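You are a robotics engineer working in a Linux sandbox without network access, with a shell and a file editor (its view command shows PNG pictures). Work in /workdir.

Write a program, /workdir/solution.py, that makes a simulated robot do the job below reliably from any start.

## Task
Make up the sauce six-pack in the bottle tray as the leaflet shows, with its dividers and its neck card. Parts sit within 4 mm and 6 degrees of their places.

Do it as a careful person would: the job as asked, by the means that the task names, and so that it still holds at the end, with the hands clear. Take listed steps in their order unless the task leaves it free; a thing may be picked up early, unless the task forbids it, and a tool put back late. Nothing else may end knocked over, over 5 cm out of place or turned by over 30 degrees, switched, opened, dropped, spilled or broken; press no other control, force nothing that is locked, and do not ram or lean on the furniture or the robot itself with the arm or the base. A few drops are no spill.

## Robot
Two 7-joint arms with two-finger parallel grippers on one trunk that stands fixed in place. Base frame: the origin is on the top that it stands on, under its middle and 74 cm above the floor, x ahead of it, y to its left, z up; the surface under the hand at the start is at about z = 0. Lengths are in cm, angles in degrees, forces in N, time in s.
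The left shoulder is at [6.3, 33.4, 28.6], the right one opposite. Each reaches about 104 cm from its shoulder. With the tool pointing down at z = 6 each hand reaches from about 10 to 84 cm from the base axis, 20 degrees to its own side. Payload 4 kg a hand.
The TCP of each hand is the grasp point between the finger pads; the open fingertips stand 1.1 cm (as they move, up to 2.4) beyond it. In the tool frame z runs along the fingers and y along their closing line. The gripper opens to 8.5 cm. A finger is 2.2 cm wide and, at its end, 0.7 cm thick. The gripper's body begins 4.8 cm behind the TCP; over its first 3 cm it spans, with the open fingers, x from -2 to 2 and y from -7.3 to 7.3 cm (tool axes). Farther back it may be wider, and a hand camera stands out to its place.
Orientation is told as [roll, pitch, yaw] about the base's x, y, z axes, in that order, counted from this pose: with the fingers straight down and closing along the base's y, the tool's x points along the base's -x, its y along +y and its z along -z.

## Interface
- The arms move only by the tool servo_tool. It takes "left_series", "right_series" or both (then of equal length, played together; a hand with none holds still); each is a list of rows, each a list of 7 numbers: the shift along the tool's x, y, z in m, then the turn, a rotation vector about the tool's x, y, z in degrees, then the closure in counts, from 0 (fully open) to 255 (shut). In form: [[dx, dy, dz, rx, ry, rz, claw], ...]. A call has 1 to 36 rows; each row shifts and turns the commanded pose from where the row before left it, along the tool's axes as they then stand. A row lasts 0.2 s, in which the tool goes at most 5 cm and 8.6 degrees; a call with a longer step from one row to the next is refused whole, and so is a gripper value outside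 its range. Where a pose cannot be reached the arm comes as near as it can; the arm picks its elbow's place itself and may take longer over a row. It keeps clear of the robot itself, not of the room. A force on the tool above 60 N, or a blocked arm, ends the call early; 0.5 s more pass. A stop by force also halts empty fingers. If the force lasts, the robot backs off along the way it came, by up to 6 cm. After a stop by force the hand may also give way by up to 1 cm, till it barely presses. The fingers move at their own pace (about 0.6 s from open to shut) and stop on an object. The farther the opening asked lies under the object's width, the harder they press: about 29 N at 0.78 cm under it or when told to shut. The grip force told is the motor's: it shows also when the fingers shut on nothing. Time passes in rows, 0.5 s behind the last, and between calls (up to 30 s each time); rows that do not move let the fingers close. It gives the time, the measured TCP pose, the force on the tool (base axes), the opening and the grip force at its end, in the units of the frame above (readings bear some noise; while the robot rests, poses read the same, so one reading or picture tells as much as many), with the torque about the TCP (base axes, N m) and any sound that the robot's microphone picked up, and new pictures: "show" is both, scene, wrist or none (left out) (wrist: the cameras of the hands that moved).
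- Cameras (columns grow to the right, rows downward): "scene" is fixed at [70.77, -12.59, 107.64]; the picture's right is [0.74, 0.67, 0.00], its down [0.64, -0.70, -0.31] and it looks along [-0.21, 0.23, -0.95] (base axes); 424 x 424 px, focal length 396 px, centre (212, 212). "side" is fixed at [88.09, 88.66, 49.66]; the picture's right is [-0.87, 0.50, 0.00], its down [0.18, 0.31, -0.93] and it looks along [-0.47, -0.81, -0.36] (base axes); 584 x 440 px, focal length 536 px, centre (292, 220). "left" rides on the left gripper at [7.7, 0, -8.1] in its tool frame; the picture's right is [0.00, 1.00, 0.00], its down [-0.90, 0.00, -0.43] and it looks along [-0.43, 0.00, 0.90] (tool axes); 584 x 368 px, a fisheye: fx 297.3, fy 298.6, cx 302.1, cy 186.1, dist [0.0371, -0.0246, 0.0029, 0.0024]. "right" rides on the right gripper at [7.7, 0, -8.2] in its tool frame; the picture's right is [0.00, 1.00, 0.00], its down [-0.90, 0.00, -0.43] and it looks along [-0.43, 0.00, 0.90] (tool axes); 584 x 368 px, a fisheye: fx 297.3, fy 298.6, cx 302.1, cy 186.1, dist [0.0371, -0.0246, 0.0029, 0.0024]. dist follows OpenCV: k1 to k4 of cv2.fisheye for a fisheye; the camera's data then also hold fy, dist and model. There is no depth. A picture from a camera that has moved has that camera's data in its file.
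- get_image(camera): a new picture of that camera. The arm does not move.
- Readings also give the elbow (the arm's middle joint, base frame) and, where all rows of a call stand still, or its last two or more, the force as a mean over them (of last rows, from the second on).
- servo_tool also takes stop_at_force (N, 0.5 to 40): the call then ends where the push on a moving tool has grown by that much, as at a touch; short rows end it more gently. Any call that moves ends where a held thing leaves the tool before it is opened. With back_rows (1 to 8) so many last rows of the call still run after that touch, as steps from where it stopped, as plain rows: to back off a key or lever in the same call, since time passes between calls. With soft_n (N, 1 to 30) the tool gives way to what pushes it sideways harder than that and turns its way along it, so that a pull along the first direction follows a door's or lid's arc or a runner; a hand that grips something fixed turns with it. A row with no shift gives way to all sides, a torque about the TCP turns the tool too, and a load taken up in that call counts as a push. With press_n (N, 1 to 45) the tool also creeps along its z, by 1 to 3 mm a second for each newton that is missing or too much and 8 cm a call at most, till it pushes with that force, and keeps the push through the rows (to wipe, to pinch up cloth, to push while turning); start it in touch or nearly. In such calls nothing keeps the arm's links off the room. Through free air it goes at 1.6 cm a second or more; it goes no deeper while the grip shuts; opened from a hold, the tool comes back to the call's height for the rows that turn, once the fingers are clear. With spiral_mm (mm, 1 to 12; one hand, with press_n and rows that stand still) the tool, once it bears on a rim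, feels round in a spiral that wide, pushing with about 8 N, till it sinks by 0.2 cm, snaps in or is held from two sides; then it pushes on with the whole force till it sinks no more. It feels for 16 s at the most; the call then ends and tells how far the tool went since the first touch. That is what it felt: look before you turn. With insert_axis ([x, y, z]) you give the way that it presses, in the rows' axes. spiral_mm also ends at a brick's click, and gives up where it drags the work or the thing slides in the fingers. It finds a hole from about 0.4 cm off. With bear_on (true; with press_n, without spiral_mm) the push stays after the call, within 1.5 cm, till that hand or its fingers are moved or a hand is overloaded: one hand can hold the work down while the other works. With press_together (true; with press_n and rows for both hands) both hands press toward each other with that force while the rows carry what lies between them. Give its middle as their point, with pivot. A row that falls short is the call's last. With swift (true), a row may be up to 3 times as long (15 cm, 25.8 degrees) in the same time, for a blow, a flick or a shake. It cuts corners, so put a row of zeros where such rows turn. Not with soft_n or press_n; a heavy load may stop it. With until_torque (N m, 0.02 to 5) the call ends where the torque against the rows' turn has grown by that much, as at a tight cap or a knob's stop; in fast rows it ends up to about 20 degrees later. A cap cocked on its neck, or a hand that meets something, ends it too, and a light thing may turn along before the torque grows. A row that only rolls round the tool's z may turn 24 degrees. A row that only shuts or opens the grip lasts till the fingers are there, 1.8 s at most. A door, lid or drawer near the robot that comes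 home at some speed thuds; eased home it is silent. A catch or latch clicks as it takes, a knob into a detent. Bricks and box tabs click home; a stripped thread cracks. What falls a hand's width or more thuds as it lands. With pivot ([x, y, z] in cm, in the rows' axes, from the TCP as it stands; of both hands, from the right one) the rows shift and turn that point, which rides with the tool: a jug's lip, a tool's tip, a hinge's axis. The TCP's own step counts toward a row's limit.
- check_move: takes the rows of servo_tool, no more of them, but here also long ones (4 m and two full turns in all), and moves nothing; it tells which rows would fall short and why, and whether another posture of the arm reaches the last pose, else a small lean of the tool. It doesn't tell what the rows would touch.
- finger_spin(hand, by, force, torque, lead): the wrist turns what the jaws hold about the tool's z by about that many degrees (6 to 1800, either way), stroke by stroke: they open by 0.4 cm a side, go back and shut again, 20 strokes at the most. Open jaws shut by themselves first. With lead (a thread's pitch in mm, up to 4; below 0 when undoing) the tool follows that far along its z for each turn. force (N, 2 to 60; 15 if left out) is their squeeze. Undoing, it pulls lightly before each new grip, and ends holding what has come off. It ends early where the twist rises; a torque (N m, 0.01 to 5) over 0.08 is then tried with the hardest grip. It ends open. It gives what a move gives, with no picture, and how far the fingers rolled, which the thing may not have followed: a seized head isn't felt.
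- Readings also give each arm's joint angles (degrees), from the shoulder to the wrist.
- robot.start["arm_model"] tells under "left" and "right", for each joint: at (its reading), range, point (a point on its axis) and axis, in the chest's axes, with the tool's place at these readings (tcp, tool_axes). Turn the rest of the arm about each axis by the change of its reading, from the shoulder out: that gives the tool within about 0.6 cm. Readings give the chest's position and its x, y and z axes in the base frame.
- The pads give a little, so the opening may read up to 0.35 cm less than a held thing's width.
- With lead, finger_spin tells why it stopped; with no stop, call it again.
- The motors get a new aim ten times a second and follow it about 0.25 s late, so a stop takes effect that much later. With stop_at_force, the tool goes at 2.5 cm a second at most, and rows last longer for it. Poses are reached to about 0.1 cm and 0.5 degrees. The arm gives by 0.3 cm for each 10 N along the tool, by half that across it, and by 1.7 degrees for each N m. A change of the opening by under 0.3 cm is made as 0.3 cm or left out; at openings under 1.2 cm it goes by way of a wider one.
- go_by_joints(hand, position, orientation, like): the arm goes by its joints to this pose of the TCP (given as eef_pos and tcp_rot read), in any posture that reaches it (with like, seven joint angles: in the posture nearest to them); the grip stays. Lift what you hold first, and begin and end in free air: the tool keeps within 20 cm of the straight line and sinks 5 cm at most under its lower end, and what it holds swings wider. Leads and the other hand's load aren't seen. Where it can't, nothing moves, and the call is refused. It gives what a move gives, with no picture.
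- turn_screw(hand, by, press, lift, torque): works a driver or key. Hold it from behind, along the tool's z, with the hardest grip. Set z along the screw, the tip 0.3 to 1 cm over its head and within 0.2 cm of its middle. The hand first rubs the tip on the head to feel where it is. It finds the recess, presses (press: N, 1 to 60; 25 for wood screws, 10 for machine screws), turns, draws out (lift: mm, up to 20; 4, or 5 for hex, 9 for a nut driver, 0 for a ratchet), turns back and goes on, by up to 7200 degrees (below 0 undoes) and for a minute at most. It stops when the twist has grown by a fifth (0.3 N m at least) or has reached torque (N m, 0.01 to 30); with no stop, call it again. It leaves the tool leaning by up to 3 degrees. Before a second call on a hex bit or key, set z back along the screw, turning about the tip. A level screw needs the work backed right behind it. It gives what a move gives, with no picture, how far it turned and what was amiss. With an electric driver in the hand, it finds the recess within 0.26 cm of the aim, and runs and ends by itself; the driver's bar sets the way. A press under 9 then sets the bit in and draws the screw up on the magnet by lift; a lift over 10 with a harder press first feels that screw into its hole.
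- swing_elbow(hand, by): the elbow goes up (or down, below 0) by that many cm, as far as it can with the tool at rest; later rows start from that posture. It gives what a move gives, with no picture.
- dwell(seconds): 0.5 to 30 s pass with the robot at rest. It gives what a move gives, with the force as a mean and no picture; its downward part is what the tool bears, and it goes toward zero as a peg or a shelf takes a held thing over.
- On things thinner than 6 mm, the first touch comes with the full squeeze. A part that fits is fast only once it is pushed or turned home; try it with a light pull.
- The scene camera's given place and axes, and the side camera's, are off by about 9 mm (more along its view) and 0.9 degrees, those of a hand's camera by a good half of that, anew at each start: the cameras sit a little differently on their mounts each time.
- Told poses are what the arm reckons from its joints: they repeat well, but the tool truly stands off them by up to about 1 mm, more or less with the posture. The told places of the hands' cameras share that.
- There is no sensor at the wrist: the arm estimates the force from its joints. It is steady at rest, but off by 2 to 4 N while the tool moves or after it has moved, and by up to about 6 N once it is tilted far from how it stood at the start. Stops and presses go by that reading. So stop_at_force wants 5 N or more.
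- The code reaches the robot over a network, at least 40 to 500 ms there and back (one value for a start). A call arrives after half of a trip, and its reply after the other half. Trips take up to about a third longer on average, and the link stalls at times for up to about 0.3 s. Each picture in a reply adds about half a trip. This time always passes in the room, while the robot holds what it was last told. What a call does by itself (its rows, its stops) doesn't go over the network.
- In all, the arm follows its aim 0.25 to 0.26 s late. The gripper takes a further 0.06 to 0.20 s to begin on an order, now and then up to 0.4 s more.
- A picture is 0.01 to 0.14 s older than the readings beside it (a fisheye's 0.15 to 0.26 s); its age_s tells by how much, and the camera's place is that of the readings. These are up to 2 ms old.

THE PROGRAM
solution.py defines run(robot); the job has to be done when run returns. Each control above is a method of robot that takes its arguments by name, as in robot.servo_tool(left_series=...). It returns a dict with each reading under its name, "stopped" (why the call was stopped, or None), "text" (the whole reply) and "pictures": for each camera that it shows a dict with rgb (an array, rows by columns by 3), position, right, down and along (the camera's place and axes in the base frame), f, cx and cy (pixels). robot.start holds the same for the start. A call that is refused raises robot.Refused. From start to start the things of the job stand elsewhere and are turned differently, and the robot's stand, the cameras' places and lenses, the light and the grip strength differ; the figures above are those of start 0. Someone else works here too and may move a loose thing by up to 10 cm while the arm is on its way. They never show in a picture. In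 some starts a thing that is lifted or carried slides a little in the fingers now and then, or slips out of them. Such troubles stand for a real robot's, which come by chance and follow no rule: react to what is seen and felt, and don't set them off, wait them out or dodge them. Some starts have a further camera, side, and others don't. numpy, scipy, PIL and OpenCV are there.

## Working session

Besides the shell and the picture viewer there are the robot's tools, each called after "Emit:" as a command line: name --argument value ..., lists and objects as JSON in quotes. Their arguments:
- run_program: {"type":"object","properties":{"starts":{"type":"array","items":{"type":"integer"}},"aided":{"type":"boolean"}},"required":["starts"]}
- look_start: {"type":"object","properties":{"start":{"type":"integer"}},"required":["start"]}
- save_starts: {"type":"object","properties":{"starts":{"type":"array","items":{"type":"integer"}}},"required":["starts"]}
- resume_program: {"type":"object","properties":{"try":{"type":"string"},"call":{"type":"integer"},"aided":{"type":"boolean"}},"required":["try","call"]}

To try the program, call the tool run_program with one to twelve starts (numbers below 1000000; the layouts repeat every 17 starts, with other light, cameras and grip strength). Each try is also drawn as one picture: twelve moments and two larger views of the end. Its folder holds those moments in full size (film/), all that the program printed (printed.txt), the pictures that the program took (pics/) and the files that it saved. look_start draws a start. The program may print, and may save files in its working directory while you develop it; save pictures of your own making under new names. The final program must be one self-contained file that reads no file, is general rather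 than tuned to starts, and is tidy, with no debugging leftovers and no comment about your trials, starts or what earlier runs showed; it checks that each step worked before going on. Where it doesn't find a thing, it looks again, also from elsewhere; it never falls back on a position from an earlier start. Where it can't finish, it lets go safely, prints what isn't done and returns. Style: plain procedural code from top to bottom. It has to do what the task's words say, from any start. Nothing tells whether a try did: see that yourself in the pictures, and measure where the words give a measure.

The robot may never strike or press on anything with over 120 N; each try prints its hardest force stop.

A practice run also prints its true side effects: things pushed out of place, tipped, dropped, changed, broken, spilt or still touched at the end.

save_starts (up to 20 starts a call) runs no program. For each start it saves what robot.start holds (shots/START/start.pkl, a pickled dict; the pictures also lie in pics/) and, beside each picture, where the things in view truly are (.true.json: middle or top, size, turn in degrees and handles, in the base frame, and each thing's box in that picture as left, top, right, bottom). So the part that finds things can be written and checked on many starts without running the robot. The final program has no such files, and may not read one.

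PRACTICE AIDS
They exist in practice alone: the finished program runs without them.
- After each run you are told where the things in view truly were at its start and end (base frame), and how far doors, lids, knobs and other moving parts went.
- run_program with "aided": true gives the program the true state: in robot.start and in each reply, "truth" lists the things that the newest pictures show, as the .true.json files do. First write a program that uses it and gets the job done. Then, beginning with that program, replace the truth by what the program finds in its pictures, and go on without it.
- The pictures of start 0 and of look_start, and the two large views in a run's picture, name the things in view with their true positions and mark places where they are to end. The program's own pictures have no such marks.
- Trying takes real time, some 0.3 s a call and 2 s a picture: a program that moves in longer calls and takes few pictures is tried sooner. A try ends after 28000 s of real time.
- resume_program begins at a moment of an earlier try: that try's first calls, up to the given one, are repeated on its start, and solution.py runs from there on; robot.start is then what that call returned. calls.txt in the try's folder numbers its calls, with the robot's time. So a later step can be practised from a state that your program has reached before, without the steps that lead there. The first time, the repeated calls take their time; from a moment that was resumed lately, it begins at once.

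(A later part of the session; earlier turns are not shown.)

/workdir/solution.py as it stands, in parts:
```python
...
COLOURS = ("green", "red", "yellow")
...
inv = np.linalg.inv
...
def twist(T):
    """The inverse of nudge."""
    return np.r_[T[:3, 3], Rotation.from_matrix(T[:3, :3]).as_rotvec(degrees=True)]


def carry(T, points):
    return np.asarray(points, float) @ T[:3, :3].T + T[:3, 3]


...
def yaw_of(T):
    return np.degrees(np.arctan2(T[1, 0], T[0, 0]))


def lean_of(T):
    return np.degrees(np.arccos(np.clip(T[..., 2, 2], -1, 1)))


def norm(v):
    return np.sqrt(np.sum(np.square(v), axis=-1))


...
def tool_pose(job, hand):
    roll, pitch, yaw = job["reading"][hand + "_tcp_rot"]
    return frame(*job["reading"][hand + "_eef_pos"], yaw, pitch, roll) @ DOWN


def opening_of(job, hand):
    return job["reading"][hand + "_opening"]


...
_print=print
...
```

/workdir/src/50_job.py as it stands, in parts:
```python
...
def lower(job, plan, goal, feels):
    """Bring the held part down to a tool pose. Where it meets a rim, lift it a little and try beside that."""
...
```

```bash
cd /workdir && cat src/40_plan.py
```

```text
# ---------------------------------------------------------------- obstacles

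def solids_of(thing):
    """The room that a thing takes up."""
    kind, T = thing["kind"], thing["pose"]
    if thing["state"] == "lost":
        return [solid(upright(T, 0), (0, 0), (0, 0), (0, 27 if kind == "leaflet" else 14), 35 if kind == "leaflet" else 15)]
    if kind in COLOURS:
        return [solid(T, (0, 0), (0, 0), (0, 8.6), BOTTLE_RADIUS), solid(T, (0, 0), (0, 0), (0, BOTTLE_HEIGHT), CAP_RADIUS)]
    if kind in DIVIDER_HALF:
        half = DIVIDER_HALF[kind]
        return [solid(T, (-half, half), (-0.15, 0.15), (0, DIVIDER_HEIGHT))]
    if kind == "card":
        x, y, z = NECK_CARD
        return [solid(T, (-x, x), (-y, y), (0, 0.3)), solid(T, (-5, 5), (-0.15, 0.15), (0, z))]
    if kind == "tray":
        x, y, z = TRAY
        walls = [solid(T, (-x, x), sorted((s * y, s * (y - 0.3))), (0, z)) for s in (-1, 1)]
        walls += [solid(T, sorted((s * x, s * (x - 0.3))), (-y, y), (0, z)) for s in (-1, 1)]
        x, y, z = TRAY_FRAME
        return walls + [solid(T, (-x, x), (-y, y), (0, z))]
    if kind == "rack":
        x, y, z = RACK
        return [solid(T, (-x, x), (-y, y), (0, z))]
    return [solid(T @ LEAFLET_BOARD, (-22, 22), (-0.7, 3), (-1, 31.3)), solid(T, (-22, 22), (-1, 10.5), (0, 13)),
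            solid(T, (-22, 22), (-10, 0), (0, 1))]


def solids_except(job, *left_out):
    return [s for thing in job["things"] if not any(thing is t for t in left_out) for s in solids_of(thing)]


def outline_points(kind):
    """Points over the outside of a part, in its frame."""
    if kind in COLOURS:
        return np.array([(r * np.cos(a), r * np.sin(a), z) for a in np.radians(range(0, 360, 45))
                         for r, z in ((BOTTLE_RADIUS, 0), (BOTTLE_RADIUS, 3.8), (BOTTLE_RADIUS, 7.7), (CAP_RADIUS, BOTTLE_HEIGHT))])
    if kind == "card":
        x, y, _ = NECK_CARD
        return np.array([(a, b, 0) for a in np.linspace(-x, x, 8) for b in np.linspace(-y, y, 5)])
    half = DIVIDER_HALF[kind]
    return np.array([(a, 0, z) for a in np.linspace(-half, half, 9) for z in (0, 2.9, DIVIDER_HEIGHT)])


# ---------------------------------------------------------------- grips

LIFT = 7.5


def stands(part):
    return lean_of(part["pose"]) < 15


def grip_at(x, height, lean, beyond, cost, widths):
    """A tool pose in the frame of a part, with the part's width there and the openings that take and free it."""
    return {"tool": frame(x, 0, height, pitch=lean) @ DOWN @ frame(z=-beyond), "cost": cost,
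            **dict(zip(("width", "around", "release"), widths))}


def grips_for(part):
    """The ways to hold a part. The hand may lean along its pads."""
    kind = part["kind"]
    if kind in COLOURS and not stands(part):
        return [grip_at(0, height, lean, 0.9, abs(abs(lean) - 55) / 10 + cost, widths)
                for height, cost, widths in ((5.8, 0, (4.6, 7.0, 6.5)), (5.8, 1, (4.6, 5.6, 5.6)), (3.5, 2, (4.6, 5.6, 5.6)),
                                             (11.9, 3, (2.6, 3.8, 3.8)))
                for lean in (-70, -55, -45, 45, 55, 70) if abs(lean) > 50 or height > 10]
    if kind in COLOURS:
        height, beyond, spots, widths = 11.95, 0.9, [0], (2.6, 5.0, 3.5)
    elif kind == "card":
        height, beyond, spots, widths = NECK_CARD[2] - 0.7, 1.2, [0, -2.4, 2.4], (0.3, 3.0, 1.2)
    else:
        height, beyond, widths = DIVIDER_HEIGHT - 1.1, 0.9, (0.3, 2.6, 1.5)
        spots = [0, -4.8, 4.8] if kind == "long" else [-2.2, 2.2]
    return [grip_at(x, height, lean, beyond, (lean / 20) ** 2 + 0.5 * (lean != 0) + 0.3 * abs(x), widths)
            for lean in (0, -10, 10, -20, 20, -30, 30, -40, 40, -48, 48) for x in spots]


def likenesses(kind, T):
    """The turns that leave a part at a pose looking the same."""
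    return [frame(yaw=yaw) for yaw in range(0, 360, 30 if kind in COLOURS and lean_of(T) < 15 else 180)]


def options(job, hand, solids, kind, T, grips, opening):
    """Ways to reach a part at the pose T: joint angles above it, index of the grip, turn of the part, cost."""
    found = []
    for width in {grip[opening] for grip in grips}:
        pairs = [(g, turn) for g, grip in enumerate(grips) if grip[opening] == width for turn in likenesses(kind, T)]
        room = surroundings(job, hand, width, solids, rested=True)
        q, index, cost = strokes(room, [T @ turn @ grips[g]["tool"] for g, turn in pairs], LIFT)
        found += [(angles, *pairs[i], c) for angles, i, c in zip(q, index, cost)]
    return [np.array(column) for column in zip(*found)]


def plan_transfer(job, part, place):
    """The best ways to take a part and bring it to a place, best first."""
    grips = grips_for(part)
    solids = solids_except(job, part)
    plans = []
    for hand in HANDS:
        take = options(job, hand, solids, part["kind"], part["pose"], grips, "around")
        put = take and options(job, hand, solids, part["kind"], place, grips, "release")
        if not put:
            continue
        cost = take[3] + np.array([grip["cost"] for grip in grips])[take[1]] + 0.15 * travel(joints(job, hand), take[0])
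        cost = cost[:, None] + put[3] + 0.4 * travel(take[0][:, None], put[0]) + (hand != job["busy"])
        cost[take[1][:, None] != put[1]] = np.inf
        for i in np.argsort(cost.min(1))[:6]:
            k = cost[i].argmin()
            if np.isfinite(cost[i, k]):
                plans.append({"part": part, "hand": hand, "cost": cost[i, k], "grip": grips[take[1][i]], "place": place,
                              "q_take": take[0][i], "take_turn": take[2][i], "q_put": put[0][k], "put_turn": put[2][k]})
    return sorted(plans, key=lambda plan: plan["cost"])


def burden(kind, grip, level):
    """The points of a held part in the tool frame, and the direction there that has to stay upright."""
    into = inv(grip["tool"])
    return {"load": carry(into, outline_points(kind)), "keep": into[:3, 2] if level else None}


def first_passable(job, plans):
    """The first plan with a free way from its part to its place."""
    for plan in plans[:6]:
        part = plan["part"]
        held = burden(part["kind"], plan["grip"], stands(part))
        room = surroundings(job, plan["hand"], plan["grip"]["width"], solids_except(job, part), held["load"], rested=True)
        if route(room, plan["q_take"], plan["q_put"], held["keep"]):
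            return plan
    return None


def free_spots(job, part):
    """Bare places on the table where a part can be set down, the handiest first."""
    spots = np.array([(x, y, 1.0) for x in range(0, 80, 5) for y in range(-60, 61, 5)])
    size = 4 if part["kind"] in COLOURS else 9
    gaps = distance_to(solids_except(job, part) + job["fixed"], spots, table=False)
    good = (gaps > size + 2) & (inside_edge(job["edge"], spots) > size + 5)
    cost = norm(spots - part["pose"][:3, 3]) + norm(spots - job["tray"]["pose"][:3, 3]) - 3 * np.minimum(gaps, 12)
    chosen = []
    for spot in spots[good][np.argsort(cost[good])]:
        if all(norm(spot - other) > 9 for other in chosen):
            chosen.append(spot)
    return [frame(x, y, 0, yaw_of(job["tray"]["pose"])) for x, y, _ in chosen[:12]]


def plan_step(job, kind, place):
    """A transfer that brings a part of a kind to its place, or to a spot from where it can get there."""
    parts = [thing for thing in job["things"] if thing["kind"] == kind and thing["state"] == "loose"]
    fallen = [part for part in parts if not stands(part)]
    if not fallen:
        plans = [plan for part in parts for plan in plan_transfer(job, part, place)]
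        plan = first_passable(job, sorted(plans, key=lambda plan: plan["cost"]))
        if plan:
            return {**plan, "final": True}
    for part in fallen or parts:
        for spot in free_spots(job, part) if kind not in DIVIDER_HALF else []:
            plan = first_passable(job, plan_transfer(job, part, spot))
            pose, part["pose"] = part["pose"], spot
            onward = plan and plan_transfer(job, part, place)
            part["pose"] = pose
            if onward:
                return {**plan, "final": False}
    raise Trouble(f"no arm can bring the {NAMES[kind]} to its place")


# ---------------------------------------------------------------- going and looking

CAMERA = frame(7.7, 0, -8.15)
CAMERA_SIGHT = frame(pitch=-16.5)[:3, 2]


def go(job, hand, q, solids, load=None, keep=None):
    """Bring an arm to a posture through free air."""
    for _ in range(2):
        room = surroundings(job, hand, opening_of(job, hand), solids, load)
        way = route(room, joints(job, hand), q, keep)
        if way is None:
            raise Trouble(f"the {hand} arm finds no free way")
        stopped = follow(job, hand, way)
        if stopped != "another posture":
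            break
    if stopped:
        raise Trouble(f"the {hand} arm did not arrive ({stopped})")


def make_way(job, hand, solids):
    """Put the other arm to rest, so that this one can work."""
    other = other_hand(hand)
    rest = rest_posture(job, other)
    if np.abs(joints(job, other) - rest).max() > np.radians(15):
        go(job, other, rest, solids)
    job["busy"] = hand


def view_of(job, camera, picture):
    arms = [arm_balls(job["arms"][hand], joints(job, hand))[:-4 if hand == camera else None] for hand in HANDS]
    return make_view(picture, job["mounts"].setdefault(camera, np.zeros(6)), np.concatenate(arms))


def look(job, camera):
    if camera in HANDS:
        time.sleep(PICTURE_AGE)
    return view_of(job, camera, job["robot"].get_image(camera=camera)["pictures"][camera])


def look_round(job, hand, target, distances, count, solids, leans=(0, 15, -15)):
    """Views of a target through a hand's camera, from as different sides as the arm reaches."""
    goals, costs = [], []
    for distance, yaw, lean in itertools.product(distances, range(0, 360, 30), leans):
        goals.append(frame(*target, yaw, lean) @ DOWN @ frame(*(-distance * CAMERA_SIGHT)) @ inv(CAMERA))
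        costs.append(((lean - leans[0]) / 20) ** 2 + abs(distance - distances[0]) / 8)
    q, index, cost = strokes(surroundings(job, hand, opening_of(job, hand), solids), goals, 0, least=1.5)
    cost, sides = cost + np.array(costs)[index], np.array(goals)[index, :3, 0]
    views = []
    for _ in range(count + 2 if len(q) else 0):
        i = np.argmin(cost + 0.5 * travel(joints(job, hand), q))
        cost += 3 * np.maximum(sides @ sides[i], 0) ** 2
        if route(surroundings(job, hand, opening_of(job, hand), solids), joints(job, hand), q[i]):
            go(job, hand, q[i], solids)
            views.append(look(job, hand))
        if len(views) == count:
            break
    return views


def look_aside(job, hand):
    """A view from beside the hand's place, where the faces of a divider under it show. The hand stays there."""
    solids = solids_except(job)
    room = surroundings(job, hand, opening_of(job, hand), solids)
    goals = np.array([raised(job["aim"][hand] @ frame(y=y), z) for z in (2, 6, 11) for y in (9, -9, 6, -6)])
    q, reached = track(room["arm"], np.tile(joints(job, hand), (len(goals), 1)), goals, 6)
    for posture in q[reached & (joint_room(room["arm"], q).min(1) > 0.05) & (clearance(room, q) > 1.5)]:
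        if route(room, joints(job, hand), posture):
            go(job, hand, posture, solids)
            return [look(job, hand)]
    return []
```

```bash
cd /workdir && cat src/45_find.py src/50_job.py
```

```text
# ---------------------------------------------------------------- finding things

SURVEYS = [{"left": [(52, 48), (15, 52)], "right": [(50, 12), (20, 12), (50, -25), (18, -25)]},
           {"right": [(35, -50), (65, -5), (-3, -17)], "left": [(35, 30), (65, 28), (-3, 17), (30, 68)]}]
UNSURVEYED = [solid(frame(), (-200, 200), (-200, 200), (0, 28))]
IN_RACK = doubt(1, 0.2, 0, 3, 0, 0.7)


def standing_doubt(kind):
    if kind in DIVIDER_HALF:
        return IN_RACK
    return doubt(2, 2, 0, 0, 0, 0) if kind in COLOURS else ON_TABLE


def survey_views(job, targets):
    """Views from high above the table, ending with both arms at rest."""
    views = []
    for hand in targets:
        for x, y in targets[hand]:
            views += look_round(job, hand, (x, y, 0), (52,), 1, UNSURVEYED, leans=(10, 0, -10, 20))
        go(job, hand, rest_posture(job, hand), UNSURVEYED)
    return views + [look(job, camera) for camera in job["mounts"] if camera not in HANDS]


def vacant(job, space, height, *left_out):
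    """The columns of a space that are over the table and hold no known thing at a height."""
    spots = space["cells"][:, :, 0] + (0, 0, height)
    taken = [box_round(thing) for thing in job["things"] if thing["state"] != "lost" and not any(thing is t for t in left_out)]
    return (inside_edge(job["edge"], spots) > 0) & (distance_to(taken + job["fixed"], spots, table=False) > 0.5)


def box_round(thing):
    corners = np.concatenate(SHAPES[thing["kind"]])
    return solid(thing["pose"], *zip(corners.min(0), corners.max(0)))


def fitted(views, kind, pose, spread, reaches=(10, 5, 2)):
    """A thing fitted to the pictures from a rough pose, with the count and share of its outline that agrees."""
    thing = {"kind": kind, "pose": pose, "state": "loose"}
    fit(views, [thing], [spread], reaches)
    return thing, *agreement(views, thing)


def find_standing(job, views, space, kind, count, least):
    """Add the things of a kind that stand on the table. Returns whether there are enough of them."""
    yaws = [0] if kind in COLOURS else range(0, 180, 6)
    found = search(space, kind, [frame(yaw=yaw) for yaw in yaws], vacant(job, space, 0.3), count)
    things = [fitted(views, kind, pose, standing_doubt(kind)) for score, pose in found if score > least]
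    job["things"] += [thing for thing, agreeing, _ in things if agreeing > 15]
    return sum(agreeing > 15 for _, agreeing, _ in things) == count


def find_leaflet(job, views, space):
    """The leaflet's stand looks much the same from behind, so several guesses are tried on its edges."""
    guesses = []
    for first in range(0, 360, 30):
        rests = [frame(yaw=first + yaw) for yaw in range(0, 30, 6)]
        guesses += search(space, "leaflet", rests, vacant(job, space, 0.3), 2)
    facing = [(score, pose) for score, pose in guesses if carry(inv(pose), job["tray"]["pose"][:3, 3])[1] < 0]
    fits = [fitted(views, "leaflet", pose, doubt(4, 4, 0, 0, 0, 10), (24, 12, 5, 2))
            for _, pose in sorted(facing, key=lambda guess: -guess[0])[:6]]
    fits = [entry for entry in fits if entry[1] > 40 and entry[2] > 0.5]
    if fits:
        job["things"].append(max(fits, key=lambda entry: entry[1])[0])
    return bool(fits)


def find_dividers(job, views):
    """Tell which groove of the rack holds the long divider."""
    fits = [{kind: fitted(views, kind, job["rack"]["pose"] @ frame(0, y, RACK_FLOOR), IN_RACK, (4, 2))
             for kind in DIVIDER_HALF} for y in RACK_GROOVES]
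    longest = max(fits, key=lambda groove: groove["long"][1] * groove["long"][2] - groove["short"][1] * groove["short"][2])
    found = [groove["long" if groove is longest else "short"] for groove in fits]
    job["things"] += [{**thing, "pose": upright(thing["pose"], RACK_FLOOR)} for thing, _, _ in found]
    return all(share > 0.3 for _, _, share in found)


def find_things(job, views):
    """List what stands on the table. Returns the kinds of things that are missing."""
    job["things"] = []
    job["edge"] = table_edge_in(views)
    if not find_standing(job, views, tally(views, ROOM[0], (*ROOM[1][:2], 9), job["edge"]), "tray", 1, 0.35):
        return ["tray"]
    job["tray"] = job["things"][-1]
    fit(views, [job["tray"]], [ON_TABLE], (14, 8, 4, 2), list(job["mounts"].values()))
    space = tally(views, *ROOM, job["edge"])
    missing = [] if find_leaflet(job, views, space) else ["leaflet"]
    missing += [colour for colour in COLOURS if not find_standing(job, views, space, colour, 2, 0.22)]
    missing += [] if find_standing(job, views, space, "card", 1, 0.4) else ["card"]
    if not find_standing(job, views, space, "rack", 1, 0.13):
        return missing + ["rack"]
    job["rack"] = job["things"][-1]
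    return missing + ([] if find_dividers(job, views) else ["short"])


def survey(job):
    """Look over the table until everything is found."""
    views = [view_of(job, camera, picture) for camera, picture in job["robot"].start["pictures"].items()]
    for hand in HANDS:
        if job["aim"][hand][2, 3] < 33:
            slide_to(job, hand, raised(job["aim"][hand], 33 - job["aim"][hand][2, 3]))
    for targets in SURVEYS:
        views += survey_views(job, targets)
        missing = find_things(job, views)
        if not missing:
            break
    if set(missing) - {"leaflet"}:
        raise Trouble("not found: " + ", ".join(NAMES[kind] for kind in missing))
    job["tray_views"] = views


def calibrate(job, hand):
    """Find out how a hand's camera sits on its mount, from close views of the tray."""
    tray = job["tray"]
    views = look_round(job, hand, tray["pose"][:3, 3] + (0, 0, 3), (26, 32, 40), 4, solids_except(job))
    job["tray_views"] += views
    fit(job["tray_views"], [tray], [ON_TABLE], (8, 4, 2, 2), list(job["mounts"].values()))
    if views and agreement(views, tray)[1] < 0.5:
        raise Trouble("the tray does not look as it should")
    job["calibrated"].append(hand)


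def notice_moved(job, views):
    """Mark the loose things as lost that the pictures show to be gone from their places."""
    for thing in job["things"]:
        if thing["state"] == "loose" and thing["kind"] not in ("tray", "rack", *DIVIDER_HALF):
            if max(share_of(view, thing["pose"], probes(thing["kind"])[0], (TABLE,)) for view in views) > 0.55:
                thing["state"] = "lost"


def resting_poses(job, kind):
    """The attitudes in which a thing can come to rest, each with the ways its pose may be off."""
    if kind in COLOURS:
        lying = [frame(yaw=yaw) @ frame(z=BOTTLE_RADIUS, pitch=-90) for yaw in range(0, 360, 10)]
        return [([frame()], doubt(2, 2, 0.2, 0, 0, 0)), (lying, doubt(0.1, 2, 2, 10, 0, 0, about=frame(z=9)))]
    if kind in DIVIDER_HALF:
        flat = [frame(yaw=yaw) @ frame(z=0.15, roll=90) for yaw in range(0, 360, 6)]
        return [([frame(0, 0, RACK_FLOOR, yaw_of(job["rack"]["pose"]))], doubt(2, 1, 0, 3, 0, 1)),
                (flat, doubt(2, 0, 2, 0, 10, 0))]
    return [([frame(yaw=yaw) for yaw in range(0, 360 if kind == "leaflet" else 180, 6)], ON_TABLE)]


def locate(job, thing, views, low, high):
    """Search a box for a lost thing. Returns whether it is found."""
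    kind = thing["kind"]
    space = tally(views, low, high, job["edge"])
    allowed = vacant(job, space, 4, thing, job["tray"])
    guesses = [(score, pose, spread) for rests, spread in resting_poses(job, kind)
               for score, pose in search(space, kind, rests, allowed)]
    for score, pose, spread in sorted(guesses, key=lambda guess: -guess[0]):
        found, agreeing, share = fitted(views, kind, pose, spread)
        if score > 0.2 and agreeing > 20 and share > 0.5:
            thing.update(found)
            if stands(thing):
                thing["pose"] = upright(thing["pose"], max(thing["pose"][2, 3], 0))
            return True
    return False


def find_again(job, thing):
    """Look for a lost thing near its last place, then all over the table."""
    near = thing["pose"][:3, 3] * (1, 1, 0)
    hand = job["busy"]
    views = look_round(job, hand, near, (38, 46), 3, solids_except(job)) + [look(job, "scene")]
    reach = 40 if thing["kind"] == "leaflet" else 28
    if not locate(job, thing, views, near - (reach, reach, 0), near + (reach, reach, reach)):
        go(job, hand, rest_posture(job, hand), solids_except(job))
        views += survey_views(job, SURVEYS[0])
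        if not locate(job, thing, views, *ROOM):
            raise Trouble(f"the {NAMES[thing['kind']]} is not to be found")
    notice_moved(job, views)


# ---------------------------------------------------------------- taking and placing

# Where to try next when a part meets a rim: shifts along and across the pads.
FEELS = [(0, 0), (0.25, 0), (-0.25, 0), (0, 0.2), (0, -0.2), (0.5, 0), (-0.5, 0)]
SEATED = 1.3


def holds(job, plan):
    return abs(opening_of(job, plan["hand"]) - plan["grip"]["width"] + 0.05) < 0.2 + 0.08 * plan["grip"]["width"]


def rise(job, hand, height):
    slide_to(job, hand, raised(job["aim"][hand], height))


def approach(job, plan):
    """Go above a part and look at it. Returns whether it is where the plan has it."""
    part, hand = plan["part"], plan["hand"]
    kind, before = part["kind"], part["pose"]
    set_grip(job, hand, plan["grip"]["around"])
    go(job, hand, plan["q_take"], solids_except(job))
    views = [look(job, hand)]
    notice_moved(job, views + [look(job, "scene")])
    if any(thing["state"] == "lost" for thing in job["things"]):
        return False
    if kind in DIVIDER_HALF:
        views += look_aside(job, hand)
        go(job, hand, plan["q_take"], solids_except(job))
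    spread = standing_doubt(kind) if stands(part) else resting_poses(job, kind)[1][1]
    found, agreeing, share = fitted(views, kind, before, spread, (14, 7, 3, 2))
    if agreeing < 12 or share < 0.45:
        part["state"] = "lost"
        return False
    part["pose"] = upright(found["pose"], before[2, 3]) if stands(part) else found["pose"]
    corners = outline_points(kind)
    return norm(carry(part["pose"], corners) - carry(before, corners)).max() < 0.6


def take(job, plan):
    """Close the hand on a part and lift it."""
    part, hand = plan["part"], plan["hand"]
    goal = part["pose"] @ plan["take_turn"] @ plan["grip"]["tool"]
    plan["from"] = goal
    slide_to(job, hand, raised(goal, LIFT))
    part["state"] = "lost"
    if slide_to(job, hand, goal, stop_at_force=12):
        raise Trouble(f"the hand met something on its way to the {NAMES[part['kind']]}")
    set_grip(job, hand, 0)
    job["held"] = plan
    if not holds(job, plan) or slide_to(job, hand, raised(goal, LIFT), 2.0) or not holds(job, plan):
        raise Trouble(f"the {NAMES[part['kind']]} is not in the hand")


def aim_at_tray(job, plan):
    """The tool pose that puts the held part in its place, after a last look from above it."""
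    part, hand = plan["part"], plan["hand"]
    views = [look(job, hand)]
    tray, _, share = fitted(views, "tray", job["tray"]["pose"], doubt(0.1, 0.1, 0, 0, 0, 0.2), (4, 2))
    place = tray["pose"] @ inv(job["tray"]["pose"]) @ plan["place"] if share > 0.5 else plan["place"]
    grip = plan["grip"]["tool"]
    if part["kind"] == "card":
        tool = tool_pose(job, hand)
        card, _, share = fitted(views, "card", tool @ inv(grip), doubt(0.3, 0.1, 0.4, 0.5, 4, 0.5, about=grip), (14, 7, 3, 2))
        grip = inv(card["pose"]) @ tool if share > 0.5 else grip
    return place @ plan["put_turn"] @ grip


def lower(job, plan, goal, feels):
    """Bring the held part down to a tool pose. Where it meets a rim, lift it a little and try beside that."""
    hand = plan["hand"]
    height = LIFT
    for along, across in feels:
        side = goal[:3, 1]
        beside = frame(*(along * np.cross(side, (0, 0, 1)) + across * side)) @ goal
        slide_to(job, hand, raised(beside, height), 1.0)
        slide_to(job, hand, beside, stop_at_force=10)
        if not holds(job, plan):
            raise Trouble(f"the {NAMES[plan['part']['kind']]} slipped from the hand")
        height = tool_pose(job, hand)[2, 3] - goal[2, 3]
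        if height < SEATED:
            return
        height += 0.8
        rise(job, hand, 0.8)
    slide_to(job, hand, raised(goal, LIFT))
    raise Trouble(f"the {NAMES[plan['part']['kind']]} does not go down into its place")


def let_go(job, plan, pose):
    hand, part = plan["hand"], plan["part"]
    set_grip(job, hand, plan["grip"]["release"])
    job["held"] = None
    part["pose"], part["state"] = pose, "loose"
    rise(job, hand, LIFT)


def sits_right(job, part, views):
    """Whether the pictures show a part seated in the tray."""
    kind, T = part["kind"], part["pose"]
    if kind in COLOURS:
        cap = lathe((0.4, 11.6), (0.8, 12.7))
        return max(share_of(view, T, cap, OWN_COLOURS[kind]) for view in views) > 0.6
    if kind == "card":
        card, agreeing, _ = fitted(views, kind, T, doubt(0.3, 0.3, 1, 4, 4, 2))
        off = twist(inv(T) @ card["pose"])
        return agreeing > 40 and np.abs(off[:3]).max() < 0.5 and norm(off[3:]) < 5
    half = DIVIDER_HALF[kind] - 1.2
    strips = [[[(s * x, 0, z) for x in np.linspace(0.5, half, 16)] for z in (4.9, 6.9)] for s in (-1, 1)]
    return all(max(share_of(view, T, face, (PALE,)) - share_of(view, T, air, (PALE,)) for view in views) > 0.3
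               for face, air in strips)


def transfer(job, plan):
    """Take a part and set it in its place."""
    part, hand = plan["part"], plan["hand"]
    kind, level = part["kind"], stands(part)
    take(job, plan)
    go(job, hand, plan["q_put"], solids_except(job, part), **burden(kind, plan["grip"], level))
    if not holds(job, plan):
        raise Trouble(f"the {NAMES[kind]} slipped from the hand")
    if not plan["final"]:
        lower(job, plan, plan["place"] @ plan["put_turn"] @ plan["grip"]["tool"], FEELS[:1])
        let_go(job, plan, plan["place"])
        return
    lower(job, plan, aim_at_tray(job, plan), FEELS)
    let_go(job, plan, plan["place"])
    views = look_aside(job, hand) if kind in DIVIDER_HALF else []
    part["state"] = "placed" if sits_right(job, part, views or [look(job, hand)]) else "lost"


def free_hand(job):
    """After trouble: put back what the hand still holds, open it and raise it."""
    hand, plan = job["busy"], job["held"]
    job["reading"] = job["robot"].dwell(seconds=0.5)
    if plan and holds(job, plan):
        part = plan["part"]
        go(job, hand, plan["q_take"], solids_except(job, part), **burden(part["kind"], plan["grip"], stands(part)))
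        lower(job, plan, plan["from"], FEELS)
        let_go(job, plan, part["pose"])
    elif plan:
        plan["part"]["pose"] = tool_pose(job, hand) @ inv(plan["grip"]["tool"])
        set_grip(job, hand, plan["grip"]["around"])
        job["held"] = None
    if job["aim"][hand][2, 3] < 22:
        rise(job, hand, 22 - job["aim"][hand][2, 3])


def is_filled(job, kind, place):
    """Whether a part sits in a place, even if it only fell into it."""
    for thing in job["things"]:
        if thing["kind"] == kind and thing["state"] != "lost" and stands(thing):
            off = inv(place) @ thing["pose"]
            if norm(off[:3, 3]) < 0.5 and (kind in COLOURS or abs(off[1, 0]) < 0.1):
                thing["pose"], thing["state"] = place, "placed"
                return True
    return False


def do_step(job, kind, offset):
    """One step of the leaflet, tried again where something goes wrong."""
    last = None
    for _ in range(12):
        for thing in job["things"]:
            if thing["state"] == "lost":
                free_hand(job)
                find_again(job, thing)
        place = job["tray"]["pose"] @ frame(*offset)
        if is_filled(job, kind, place):
            return
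        plan = plan_step(job, kind, place)
        try:
            make_way(job, plan["hand"], solids_except(job))
            if plan["hand"] not in job["calibrated"]:
                calibrate(job, plan["hand"])
            elif approach(job, plan):
                transfer(job, plan)
        except Trouble as trouble:
            last = trouble
            print(f"Trying again: {trouble}.")
            free_hand(job)
    raise Trouble(f"the {NAMES[kind]} did not get into its place ({last})")


def run(robot):
    start = robot.start
    job = {"robot": robot, "reading": start, "arms": {hand: arm_model(start, hand) for hand in HANDS},
           "claw": dict.fromkeys(HANDS, 0), "mounts": {}, "things": [], "calibrated": [], "busy": None, "held": None}
    job["fixed"] = fixed_solids(job["arms"])
    job["aim"] = {hand: tool_pose(job, hand) for hand in HANDS}
    done = 0
    try:
        survey(job)
        for kind, offset in STEPS:
            do_step(job, kind, offset)
            done += 1
        go(job, job["busy"], rest_posture(job, job["busy"]), solids_except(job))
        print("The six-pack is made up.")
    except Trouble as trouble:
        print(f"Stopped: {trouble}. Not done: " + ", ".join(NAMES[kind] for kind, _ in STEPS[done:]) + ".")
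```

```bash
cd /workdir && sed -n 335,368p src/20_arm.py; sed -n 1,22p src/30_vision.py; cat dev/lib.py dev/cam.py dev/truthjob.py dev/aided.py; ls runs runs/007_start4 | head -60
```

```text
def swing_to(job, hand, q, goal=None):
    """One move by the joints. Returns why it did not arrive, or None."""
    if goal is None:
        goal = forward(job["arms"][hand], q[None])[0][0]
    angles = Rotation.from_matrix((goal @ DOWN)[:3, :3]).as_euler("xyz", degrees=True)
    try:
        job["reading"] = job["robot"].go_by_joints(hand=hand, position=goal[:3, 3].tolist(),
                                                   orientation=angles.tolist(), like=np.degrees(q).tolist())
    except job["robot"].Refused as refusal:
        return f"refused: {refusal}"
    stopped = job["reading"]["stopped"]
    job["aim"][hand] = tool_pose(job, hand) if stopped else goal
    if not stopped and np.abs(joints(job, hand) - q).max() > np.radians(25):
        return "another posture"
    return stopped


def follow(job, hand, way):
    """Go through the postures of a route. Returns why the arm did not arrive, or None."""
    for via in way:
        for q in pieces(job["arms"][hand], joints(job, hand), via):
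            stopped = swing_to(job, hand, q)
            if stopped:
                return stopped
    return None


def rest_posture(job, hand):
    """The arm turned out to its own side with the hand high, clear of the work and of the other arm."""
    arm = job["arms"][hand]
    q = np.radians([0, -10, 0, 85, 0, 100, 0.0])
    q[0] = np.radians(105) * np.sign(arm["point"][0, 1]) * np.sign(arm["axis"][0, 2])
    q[6] = np.clip(joints(job, hand)[6], -2.5, 2.5)
    return q


# ---------------------------------------------------------------- pictures

DARK, TABLE, BROWN, PALE, GREEN, RED, YELLOW = range(7)
OWN_COLOURS = {"tray": (BROWN, RED), "rack": (BROWN,), "long": (PALE,), "short": (PALE,), "card": (PALE,),
               "leaflet": (PALE,), "green": (GREEN,), "red": (RED,), "yellow": (YELLOW,)}
BACKGROUNDS = {"card": (TABLE, BROWN, GREEN, RED, YELLOW), "green": (TABLE, BROWN, RED, YELLOW),
               "red": (TABLE, BROWN, GREEN, YELLOW), "yellow": (TABLE, BROWN, GREEN, RED)}


def colour_labels(rgb):
    hue, saturation, value = cv2.split(cv2.cvtColor(cv2.GaussianBlur(rgb, (0, 0), 0.6), cv2.COLOR_RGB2HSV))
    hue = (hue + 60) % 360 - 60
    table = (hue > 175) & (hue < 260) & (saturation > 0.3) & (value > 0.1)
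    return np.select(
        [table, (value < 0.08) | ((value < 0.26) & (saturation < 0.5)), saturation < 0.35,
         (hue < 17) | (hue > 260), hue > 68, (hue > 33) & (saturation > 0.76 - 0.012 * (hue - 35)), saturation > 0.46],
        [TABLE, DARK, PALE, RED, GREEN, YELLOW, BROWN], PALE).astype(np.uint8)


def make_view(picture, mount, robot=()):
import sys,pickle,glob,time
sys.path.insert(0,'/workdir/dev')
from mont import mont
from PIL import Image
for f in sorted(glob.glob('/workdir/src/*.py')): exec(compile(open(f).read(),f,'exec'))
exec(open('/workdir/dev/truthjob.py').read())
def show(ims,cols,scale=1.0,name='tmp/m.png'): Image.fromarray(mont(ims,cols,scale)).save(name)
def draw(view,things,reach=4,S=2):
    im=cv2.resize((view['rgb']*255).astype(np.uint8),None,fx=S,fy=S,interpolation=cv2.INTER_CUBIC)
    for t in things:
        m,_,_,P=sightings(view,t,reach)
        for uv,e in zip(project(view,carry(t['pose'],P)),m):
            c=(255,0,255) if np.isnan(e) else (0,255,0) if abs(e)<1 else (255,128,0)
            cv2.circle(im,tuple(np.rint((uv+.5)*S-.5).astype(int).tolist()),1,c,-1)
    return im
_st=pickle.load(open('/workdir/shots/0/start.pkl','rb'));ARMS={h:arm_model(_st,h) for h in HANDS}
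def logview(l,M):
    balls=np.concatenate([arm_balls(ARMS[h],np.radians(l['r'][h+'_joint angles']))[:(-4 if h==l['cam'] else None)] for h in HANDS])
    return make_view(l['pic'],M[l['cam']],balls)
PAL=np.array([(0,0,0),(0,0,255),(140,80,20),(255,255,255),(0,200,0),(255,0,0),(255,255,0)],np.uint8)
np.set_printoptions(precision=2,suppress=True,linewidth=180)
def calibrated(L):
    first=[l['tag'] for l in L].index('grip')
    ls=L[:first]+[l for l in L[first:] if l['tag']=='tray']
    M={c:np.zeros(6) for c in('left','right','scene')}
    V=[logview(l,M) for l in ls]
    tray=[t for l in L for t in things_from(l['truth']) if t['kind']=='tray'][0];T0=tray['pose']
    fit(V,[tray],[ON_TABLE],(14,8,4,2,2),list(M.values()))
    return M,tray,T0
def toolof(l):
    return tool_pose({'reading':l['r']},l['cam'])
import numpy as np, cv2
def proj(p,P):
    d=np.asarray(P,float)-p['position']
    x,y,z=d@p['right'],d@p['down'],d@p['along']
    if p.get('model')=='fisheye':
        r=np.hypot(x,y);th=np.arctan2(r,z);k=p['dist']
        td=th*(1+k[0]*th**2+k[1]*th**4+k[2]*th**6+k[3]*th**8)
        s=td/np.maximum(r,1e-9)
        return np.stack([p['cx']+p['f']*x*s,p['cy']+p['fy']*y*s],-1)
    return np.stack([p['cx']+p['f']*x/z,p['cy']+p['f']*y/z],-1)
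def rect(p,o,ex,ey,xr,yr,ppc=50,grid=True):
    u,v=np.meshgrid(np.arange(xr[0]*ppc,xr[1]*ppc)/ppc,np.arange(yr[1]*ppc,yr[0]*ppc,-1)/ppc)
    m=proj(p,np.array(o)+u[...,None]*np.array(ex)+v[...,None]*np.array(ey)).astype(np.float32)
    im=cv2.remap(p['rgb'],m[...,0],m[...,1],cv2.INTER_CUBIC)
    if grid:
        ov=im.copy()
        for x in range(int(np.ceil(xr[0])),int(xr[1])+1):
            X=int((x-xr[0])*ppc);cv2.line(ov,(X,0),(X,9999),(255,0,255),1);cv2.putText(im,str(x),(X+2,12),0,.4,(0,255,0),1)
        for y in range(int(np.ceil(yr[0])),int(yr[1])+1):
            Y=int((yr[1]-y)*ppc);cv2.line(ov,(0,Y),(9999,Y),(255,0,255),1);cv2.putText(im,str(y),(2,Y-2),0,.4,(0,255,0),1)
        im=cv2.addWeighted(im,.7,ov,.3,0)
    return im
import json,glob
from PIL import Image
def loadpic(f):
    p=json.load(open(f.replace('.png','.json')))
    p={k:(np.array(v) if isinstance(v,list) else v) for k,v in p.items()}
    p['rgb']=np.array(Image.open(f).convert('RGB'));p['file']=f
    return p
def loadrun(d): return [loadpic(f) for f in sorted(glob.glob(d+'/pics/*.png')) if not f.split('/')[-1].startswith('000_')]
def kind_of(name):
    for k in ('long','short','green','red','yellow','card','tray','leaflet'):
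        if k in name: return k
def things_from(truth):
    out=[]
    for t in truth:
        out.append({'state':'loose','kind':kind_of(t['name']),'pose':frame(t['centre'][0],t['centre'][1],t['foot_top_z'][0],t['yaw'])})
    tray=[t for t in out if t['kind']=='tray']
    if tray: out.append({'state':'loose','kind':'rack','pose':tray[0]['pose']@frame(-25,5)})
    return out
def new_job(robot,start):
    job={'robot':robot,'reading':start,'arms':{h:arm_model(start,h) for h in HANDS},'claw':{h:0 for h in HANDS},'busy':None}
    job['fixed']=fixed_solids(job['arms']);job['aim']={h:tool_pose(job,h) for h in HANDS}
    return job
import pickle
LOG=[]
_f=open('log.txt','w')
_print=print
def print(*a): _print(*a,file=_f,flush=True)
def snap(job,cam,tag,**kw):
    r=job['robot'].get_image(camera=cam)
    LOG.append(dict(tag=tag,cam=cam,pic=r['pictures'][cam],r={k:v for k,v in job['reading'].items() if k not in('pictures','truth')},truth=r.get('truth'),**kw))
    return r.get('truth')
def update(job,truth,skip=None):
    for kind in set(kind_of(t['name']) for t in truth):
        seen=[t for t in truth if kind_of(t['name'])==kind]
        mine=[t for t in job['things'] if t['kind']==kind]
        new=things_from(seen)[:len(seen)]
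        best=None
        if len(mine)<len(seen):
            job['things']=[t for t in job['things'] if t['kind']!=kind]+new;continue
        for perm in itertools.permutations(range(len(mine)),len(seen)):
            c=sum(norm(mine[i]['pose'][:2,3]-n['pose'][:2,3]) for i,n in zip(perm,new))
            if best is None or c<best[0]: best=(c,perm)
        for i,n,t in zip(best[1],new,seen):
            if mine[i] is skip: continue
            d=norm(mine[i]['pose'][:3,3]-n['pose'][:3,3])
            if d>0.5 or t['tilt']>5: print('   MOVED',kind,mine[i]['pose'][:3,3].round(1),'->',t['centre'],t['yaw'],'tilt',t['tilt'],'t',job['reading']['t'])
            if not mine[i].get('done'): mine[i]['pose']=n['pose']
def inhand(job,hand,kind,grip,tag):
    truth=snap(job,hand,tag,kind=kind,grip=grip)
    T=tool_pose(job,hand)@inv(grip)
    h={'card':3.2,'long':2.9,'short':2.9}.get(kind,6.45)
    c=carry(T,[0,0,h])
    ts=sorted([t for t in truth if kind_of(t['name'])==kind],key=lambda t:norm(np.array(t['centre'])-c))
    r=job['reading']
    if not ts: print('  ',tag,'not seen');return
    t=ts[0];d=T[:3,:3].T@(np.array(t['centre'])-c)
    print('  ',tag,'t',r['t'],'off',d.round(2),'tilt',t['tilt'],'open',r[hand+'_opening'],r[hand+'_grip_force'],'F',r[hand+'_ft_force'],'SLID' if norm(d)>.25 or t['tilt']>1 else '')
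    return d
def run(robot):
    job=new_job(robot,robot.start)
    try: work(job)
    except Trouble as e:
        print('TROUBLE',e)
    finally: pickle.dump(LOG,open('log.pkl','wb'))
def work(job):
    robot=job['robot']
    job['things']=[];update(job,robot.start['truth'])
    lid=[solid(frame(),(-200,200),(-200,200),(0,28))]
    for h in HANDS:
        T=tool_pose(job,h)
        if T[2,3]<33: slide_to(job,h,raised(T,33-T[2,3]))
    for h,targets in (('left',[(52,48),(15,52)]),('right',[(50,12),(20,12),(50,-25),(18,-25)])):
        for t in targets:
            q,G,c=viewpoints(job,h,(*t,0),(52,),lid,leans=(10,0,-10,20))
            i=np.argmin(c+.6*travel(joints(job,h),q))
            go(job,h,q[i],lid);update(job,snap(job,h,'survey'))
        go(job,h,rest_posture(job,h),lid)
    update(job,snap(job,'scene','survey'))
    tray=[t for t in job['things'] if t['kind']=='tray'][0]['pose']
    job['things'].append({'kind':'rack','pose':tray@frame(-25,5)})
    print('survey done',job['reading']['t'],len(job['things']))
    calibrated=set()
    todo=list(STEPS);fails=0
    while todo:
        kind,pl=todo[0]
        place=tray@frame(*pl)
        for attempt in range(4):
            best=None
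            for part in [t for t in job['things'] if t['kind']==kind and not t.get('done')]:
                P=plan_transfer(job,part,place)
                if P and (best is None or P[0]['cost']<best[0]['cost']): best=(P[0],part)
            if best is None: raise Trouble('no plan')
            p,part=best;h=p['hand'];grip=p['grip'];width,around,release=WIDTHS[kind]
            print(kind,h,'lean',round(180-lean_of(grip)),'cost',round(p['cost'],1),'t',job['reading']['t'])
            make_way(job,h,solids_except(job))
            if h not in calibrated:
                calibrated.add(h);seen=[]
                q,G,c=viewpoints(job,h,tray[:3,3]+[0,0,3],(26,32),solids_except(job),leans=(0,15,-15))
                for k in range(4):
                    like=sum(3*np.maximum(G[:,:3,0]@g[:3,0],0)**2 for g in seen)
                    i=np.argmin(c+like+.5*travel(joints(job,h),q));seen.append(G[i])
                    go(job,h,q[i],solids_except(job));update(job,snap(job,h,'tray'))
            set_grip(job,h,around)
            go(job,h,p['q_take'],solids_except(job))
            before=part['pose'].copy()
            update(job,snap(job,h,'pre',kind=kind,grip=grip))
            if norm(before[:3,3]-part['pose'][:3,3])<0.5: break
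        s=slide_to(job,h,p['take']@grip,stop_at_force=12)
        if s: print('  descent stopped',s);update(job,snap(job,h,'blocked'));raise Trouble('descent')
        set_grip(job,h,0);inhand(job,h,kind,grip,'grip')
        try:
            s=slide_to(job,h,raised(p['take']@grip,LIFT),2.0)
            if s: raise Trouble('lift '+s)
            inhand(job,h,kind,grip,'lift')
            go(job,h,p['q_put'],solids_except(job,part),carry(inv(grip),outline_points(kind)),inv(grip)[:3,2])
            d=inhand(job,h,kind,grip,'above')
            if opening_of(job,h)<0.1: raise Trouble('empty')
        except Trouble as e:
            T=tool_pose(job,h)@inv(grip)
            print('  LOST',e,'from',p['take'][:3,3].round(1),'at',T[:3,3].round(1),'t',job['reading']['t'],[l for l in job['reading']['text'].split('\n') if 'ound' in l or 'hud' in l])
            job['reading']=robot.dwell(seconds=1);set_grip(job,h,around)
            tr=snap(job,h,'lost',kind=kind);update(job,tr);tr=snap(job,'scene','lost');update(job,tr)
            fails+=1
            if fails>5 or any(t['tilt']>12 for t in tr): raise
            continue
        todo.pop(0)
        goal=p['put']@grip
        if norm(d)>.25: goal=p['put']@frame(-d[0]*(1.8 if kind in COLOURS else 1.2),0,-d[2])@grip
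        s=slide_to(job,h,goal,stop_at_force=10)
        print('   insert',s and s[:70],twist(inv(goal)@tool_pose(job,h)).round(2),[l for l in job['reading']['text'].split('\n') if 'sound' in l])
        inhand(job,h,kind,grip,'down')
        set_grip(job,h,release);slide_to(job,h,raised(goal,LIFT))
        part['pose']=place;part['done']=True
        update(job,snap(job,h,'after',kind=kind))
    go(job,h,rest_posture(job,h),solids_except(job))
    for t in snap(job,'scene','end'):
        print(t['name'],carry(inv(tray),t['centre']).round(1),t['tilt'],t['foot_top_z'])
runs:
002_start0
003_start0
004_start0
005_start0
006_start0
006_start2
007_start1
007_start10
007_start13
007_start14
007_start3
007_start4
007_start5
007_start6
007_start7
007_start8

runs/007_start4:
calls.txt
film
film.png
log.pkl
log.txt
pics
printed.txt
solution.py
```

```bash
cd /workdir && cat > dev/hook.py <<'EOF'


# ================================================================ development logging
import pickle, copy, traceback, sys as _sys
LOG=[]; _f=open('log.txt','w'); _print=print; _J={}; _TRUTH={}; _N=[0]
np.set_printoptions(precision=2,suppress=True,linewidth=200)
def log(*a): _print(f"[{_J['job']['reading']['t'] if 'job' in _J else 0:6.1f} c{_N[0]}]",*a,file=_f,flush=True)
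def print(*a): _print(*a); log('PRINT',*a)
def _kind(name):
    for k in ('long','short','green','red','yellow','card','tray','leaflet'):
        if k in name: return k
_H={'card':3.2,'long':2.9,'short':2.9,'tray':2.6,'leaflet':0,'rack':0}
def _err(thing):
    c=carry(thing['pose'],[0,0,_H.get(thing['kind'],6.45)])
    ts=sorted(_TRUTH.get(thing['kind'],[]),key=lambda t:norm(np.array(t['centre'])-c))
    s=f"{thing['kind']} {thing['state']} at {c.round(2)} yaw {yaw_of(thing['pose']):.1f} lean {lean_of(thing['pose']):.0f}"
    if ts:
        t=ts[0]; s+=f" err {(c-np.array(t['centre'])).round(2)} dyaw {((yaw_of(thing['pose'])-t['yaw']+90)%180-90) if thing['kind'] not in COLOURS else 0:.1f} tilt {t['tilt']}"
    return s
class _Robot:
    def __init__(s,r): s.r=r; s.start=r.start; s.Refused=r.Refused; s.note(r.start)
    def note(s,x):
        if x.get('truth'):
            for k in set(_kind(t['name']) for t in x['truth']): _TRUTH[k]=[t for t in x['truth'] if _kind(t['name'])==k]
            _J['truth']=x['truth']
    def __getattr__(s,n):
        def call(**k):
            _N[0]+=1
            try: x=getattr(s.r,n)(**k)
            except s.r.Refused as e:
                log('REFUSED',n,e); raise
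            s.note(x)
            if x.get('stopped'): log('  stopped',n,x['stopped'][:150])
            for l in x.get('text','').split('\n'):
                if l.lower().startswith('sound') : log('  ',l[:120])
            return x
        return call
def _state(job): return copy.deepcopy({k:v for k,v in job.items() if k not in('robot','tray_views','reading')})
_view_of=view_of
def view_of(job,camera,picture):
    _J['job']=job
    v=_view_of(job,camera,picture)
    LOG.append(dict(cam=camera,pic=picture,r={k:x for k,x in job['reading'].items() if k not in('pictures','truth')},truth=_J.get('truth'),call=_N[0],
        tag='/'.join(f.name for f in traceback.extract_stack()[:-1] if f.name in _TRACED),mount=v['mount'].copy(),robot=v['robot'],things=copy.deepcopy(job['things'])))
    v['n']=len(LOG)-1
    return v
_TRACED=set()
def _trace(name,before=None,after=None):
    if name not in globals(): return
    f=globals()[name]; _TRACED.add(name)
    def g(*a,**k):
        if before: log(name,before(*a,**k))
        t=time.process_time()
        try: r=f(*a,**k)
        except Trouble as e:
            log(name,'TROUBLE',e); raise
        if after: log(name,'->',after(r,*a,**k),f'({time.process_time()-t:.1f}s)')
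        return r
    globals()[name]=g
_STATES={}
def _keep(job):
    _STATES[_N[0]]=(_state(job),[v['n'] for v in job.get('tray_views',[])]); return ''
_trace('survey')
_trace('find_things',None,lambda r,job,views:str(r)+''.join('\n      '+_err(t) for t in job['things']))
_trace('calibrate',None,lambda r,job,hand:(hand,_err(job['tray']),job['mounts'][hand]))
_trace('do_step',lambda job,kind,*a:'======== '+kind+_keep(job))
_trace('plan_step',lambda job,*a:_keep(job),lambda p,*a:(p['hand'],'cost',round(float(p['cost']),1),'lean',round(180-lean_of(p['grip']['tool'])),'final',p['final'],_err(p['part'])))
_trace('approach',None,lambda r,job,plan:(r,_err(plan['part'])))
_trace('take',None,lambda r,job,plan:opening_of(job,plan['hand']))
_trace('aim_at_tray',None,lambda r,job,plan:twist(inv(plan['place']@plan['put_turn']@plan['grip']['tool'])@r))
_trace('lower',None,lambda r,job,plan,goal,*a:(twist(inv(goal)@tool_pose(job,plan['hand'])),job['reading'][plan['hand']+'_ft_force']))
_trace('sits_right',None,lambda r,job,part,views:(r,[v['n'] for v in views],_err(part)))
_trace('free_hand',lambda job,*a:_keep(job))
_trace('find_again',lambda job,thing:_keep(job)+_err(thing),lambda r,job,thing:_err(thing))
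_trace('locate',None,lambda r,job,thing,views,*a:(r,[v['n'] for v in views]))
_fitted=fitted
def fitted(views,kind,*a,**k):
    r=_fitted(views,kind,*a,**k)
    if len(views)<6: log('    fitted',[v.get('n') for v in views],_err(r[0]),r[1],round(r[2],2))
    return r
_run=run
def run(robot):
    try: _run(_Robot(robot))
    except Exception:
        log(traceback.format_exc()); _print(traceback.format_exc()[-600:])
    finally:
        pickle.dump(LOG,open('log.pkl','wb')); pickle.dump(_STATES,open('states.pkl','wb'))
        if 'job' in _J: _print('t',_J['job']['reading']['t'],'calls',_N[0])
EOF
cat > build.sh <<'EOF'
#!/bin/bash
# ./build.sh [dev files...]
cd /workdir && cat src/*.py "$@" > solution.py && python -c "import ast;ast.parse(open('solution.py').read())" && wc -l solution.py
EOF
chmod +x build.sh; sed -i 's/agreeing > 15/agreeing > 10/g' src/45_find.py; ./build.sh dev/hook.py
```

```text
1523 solution.py
```

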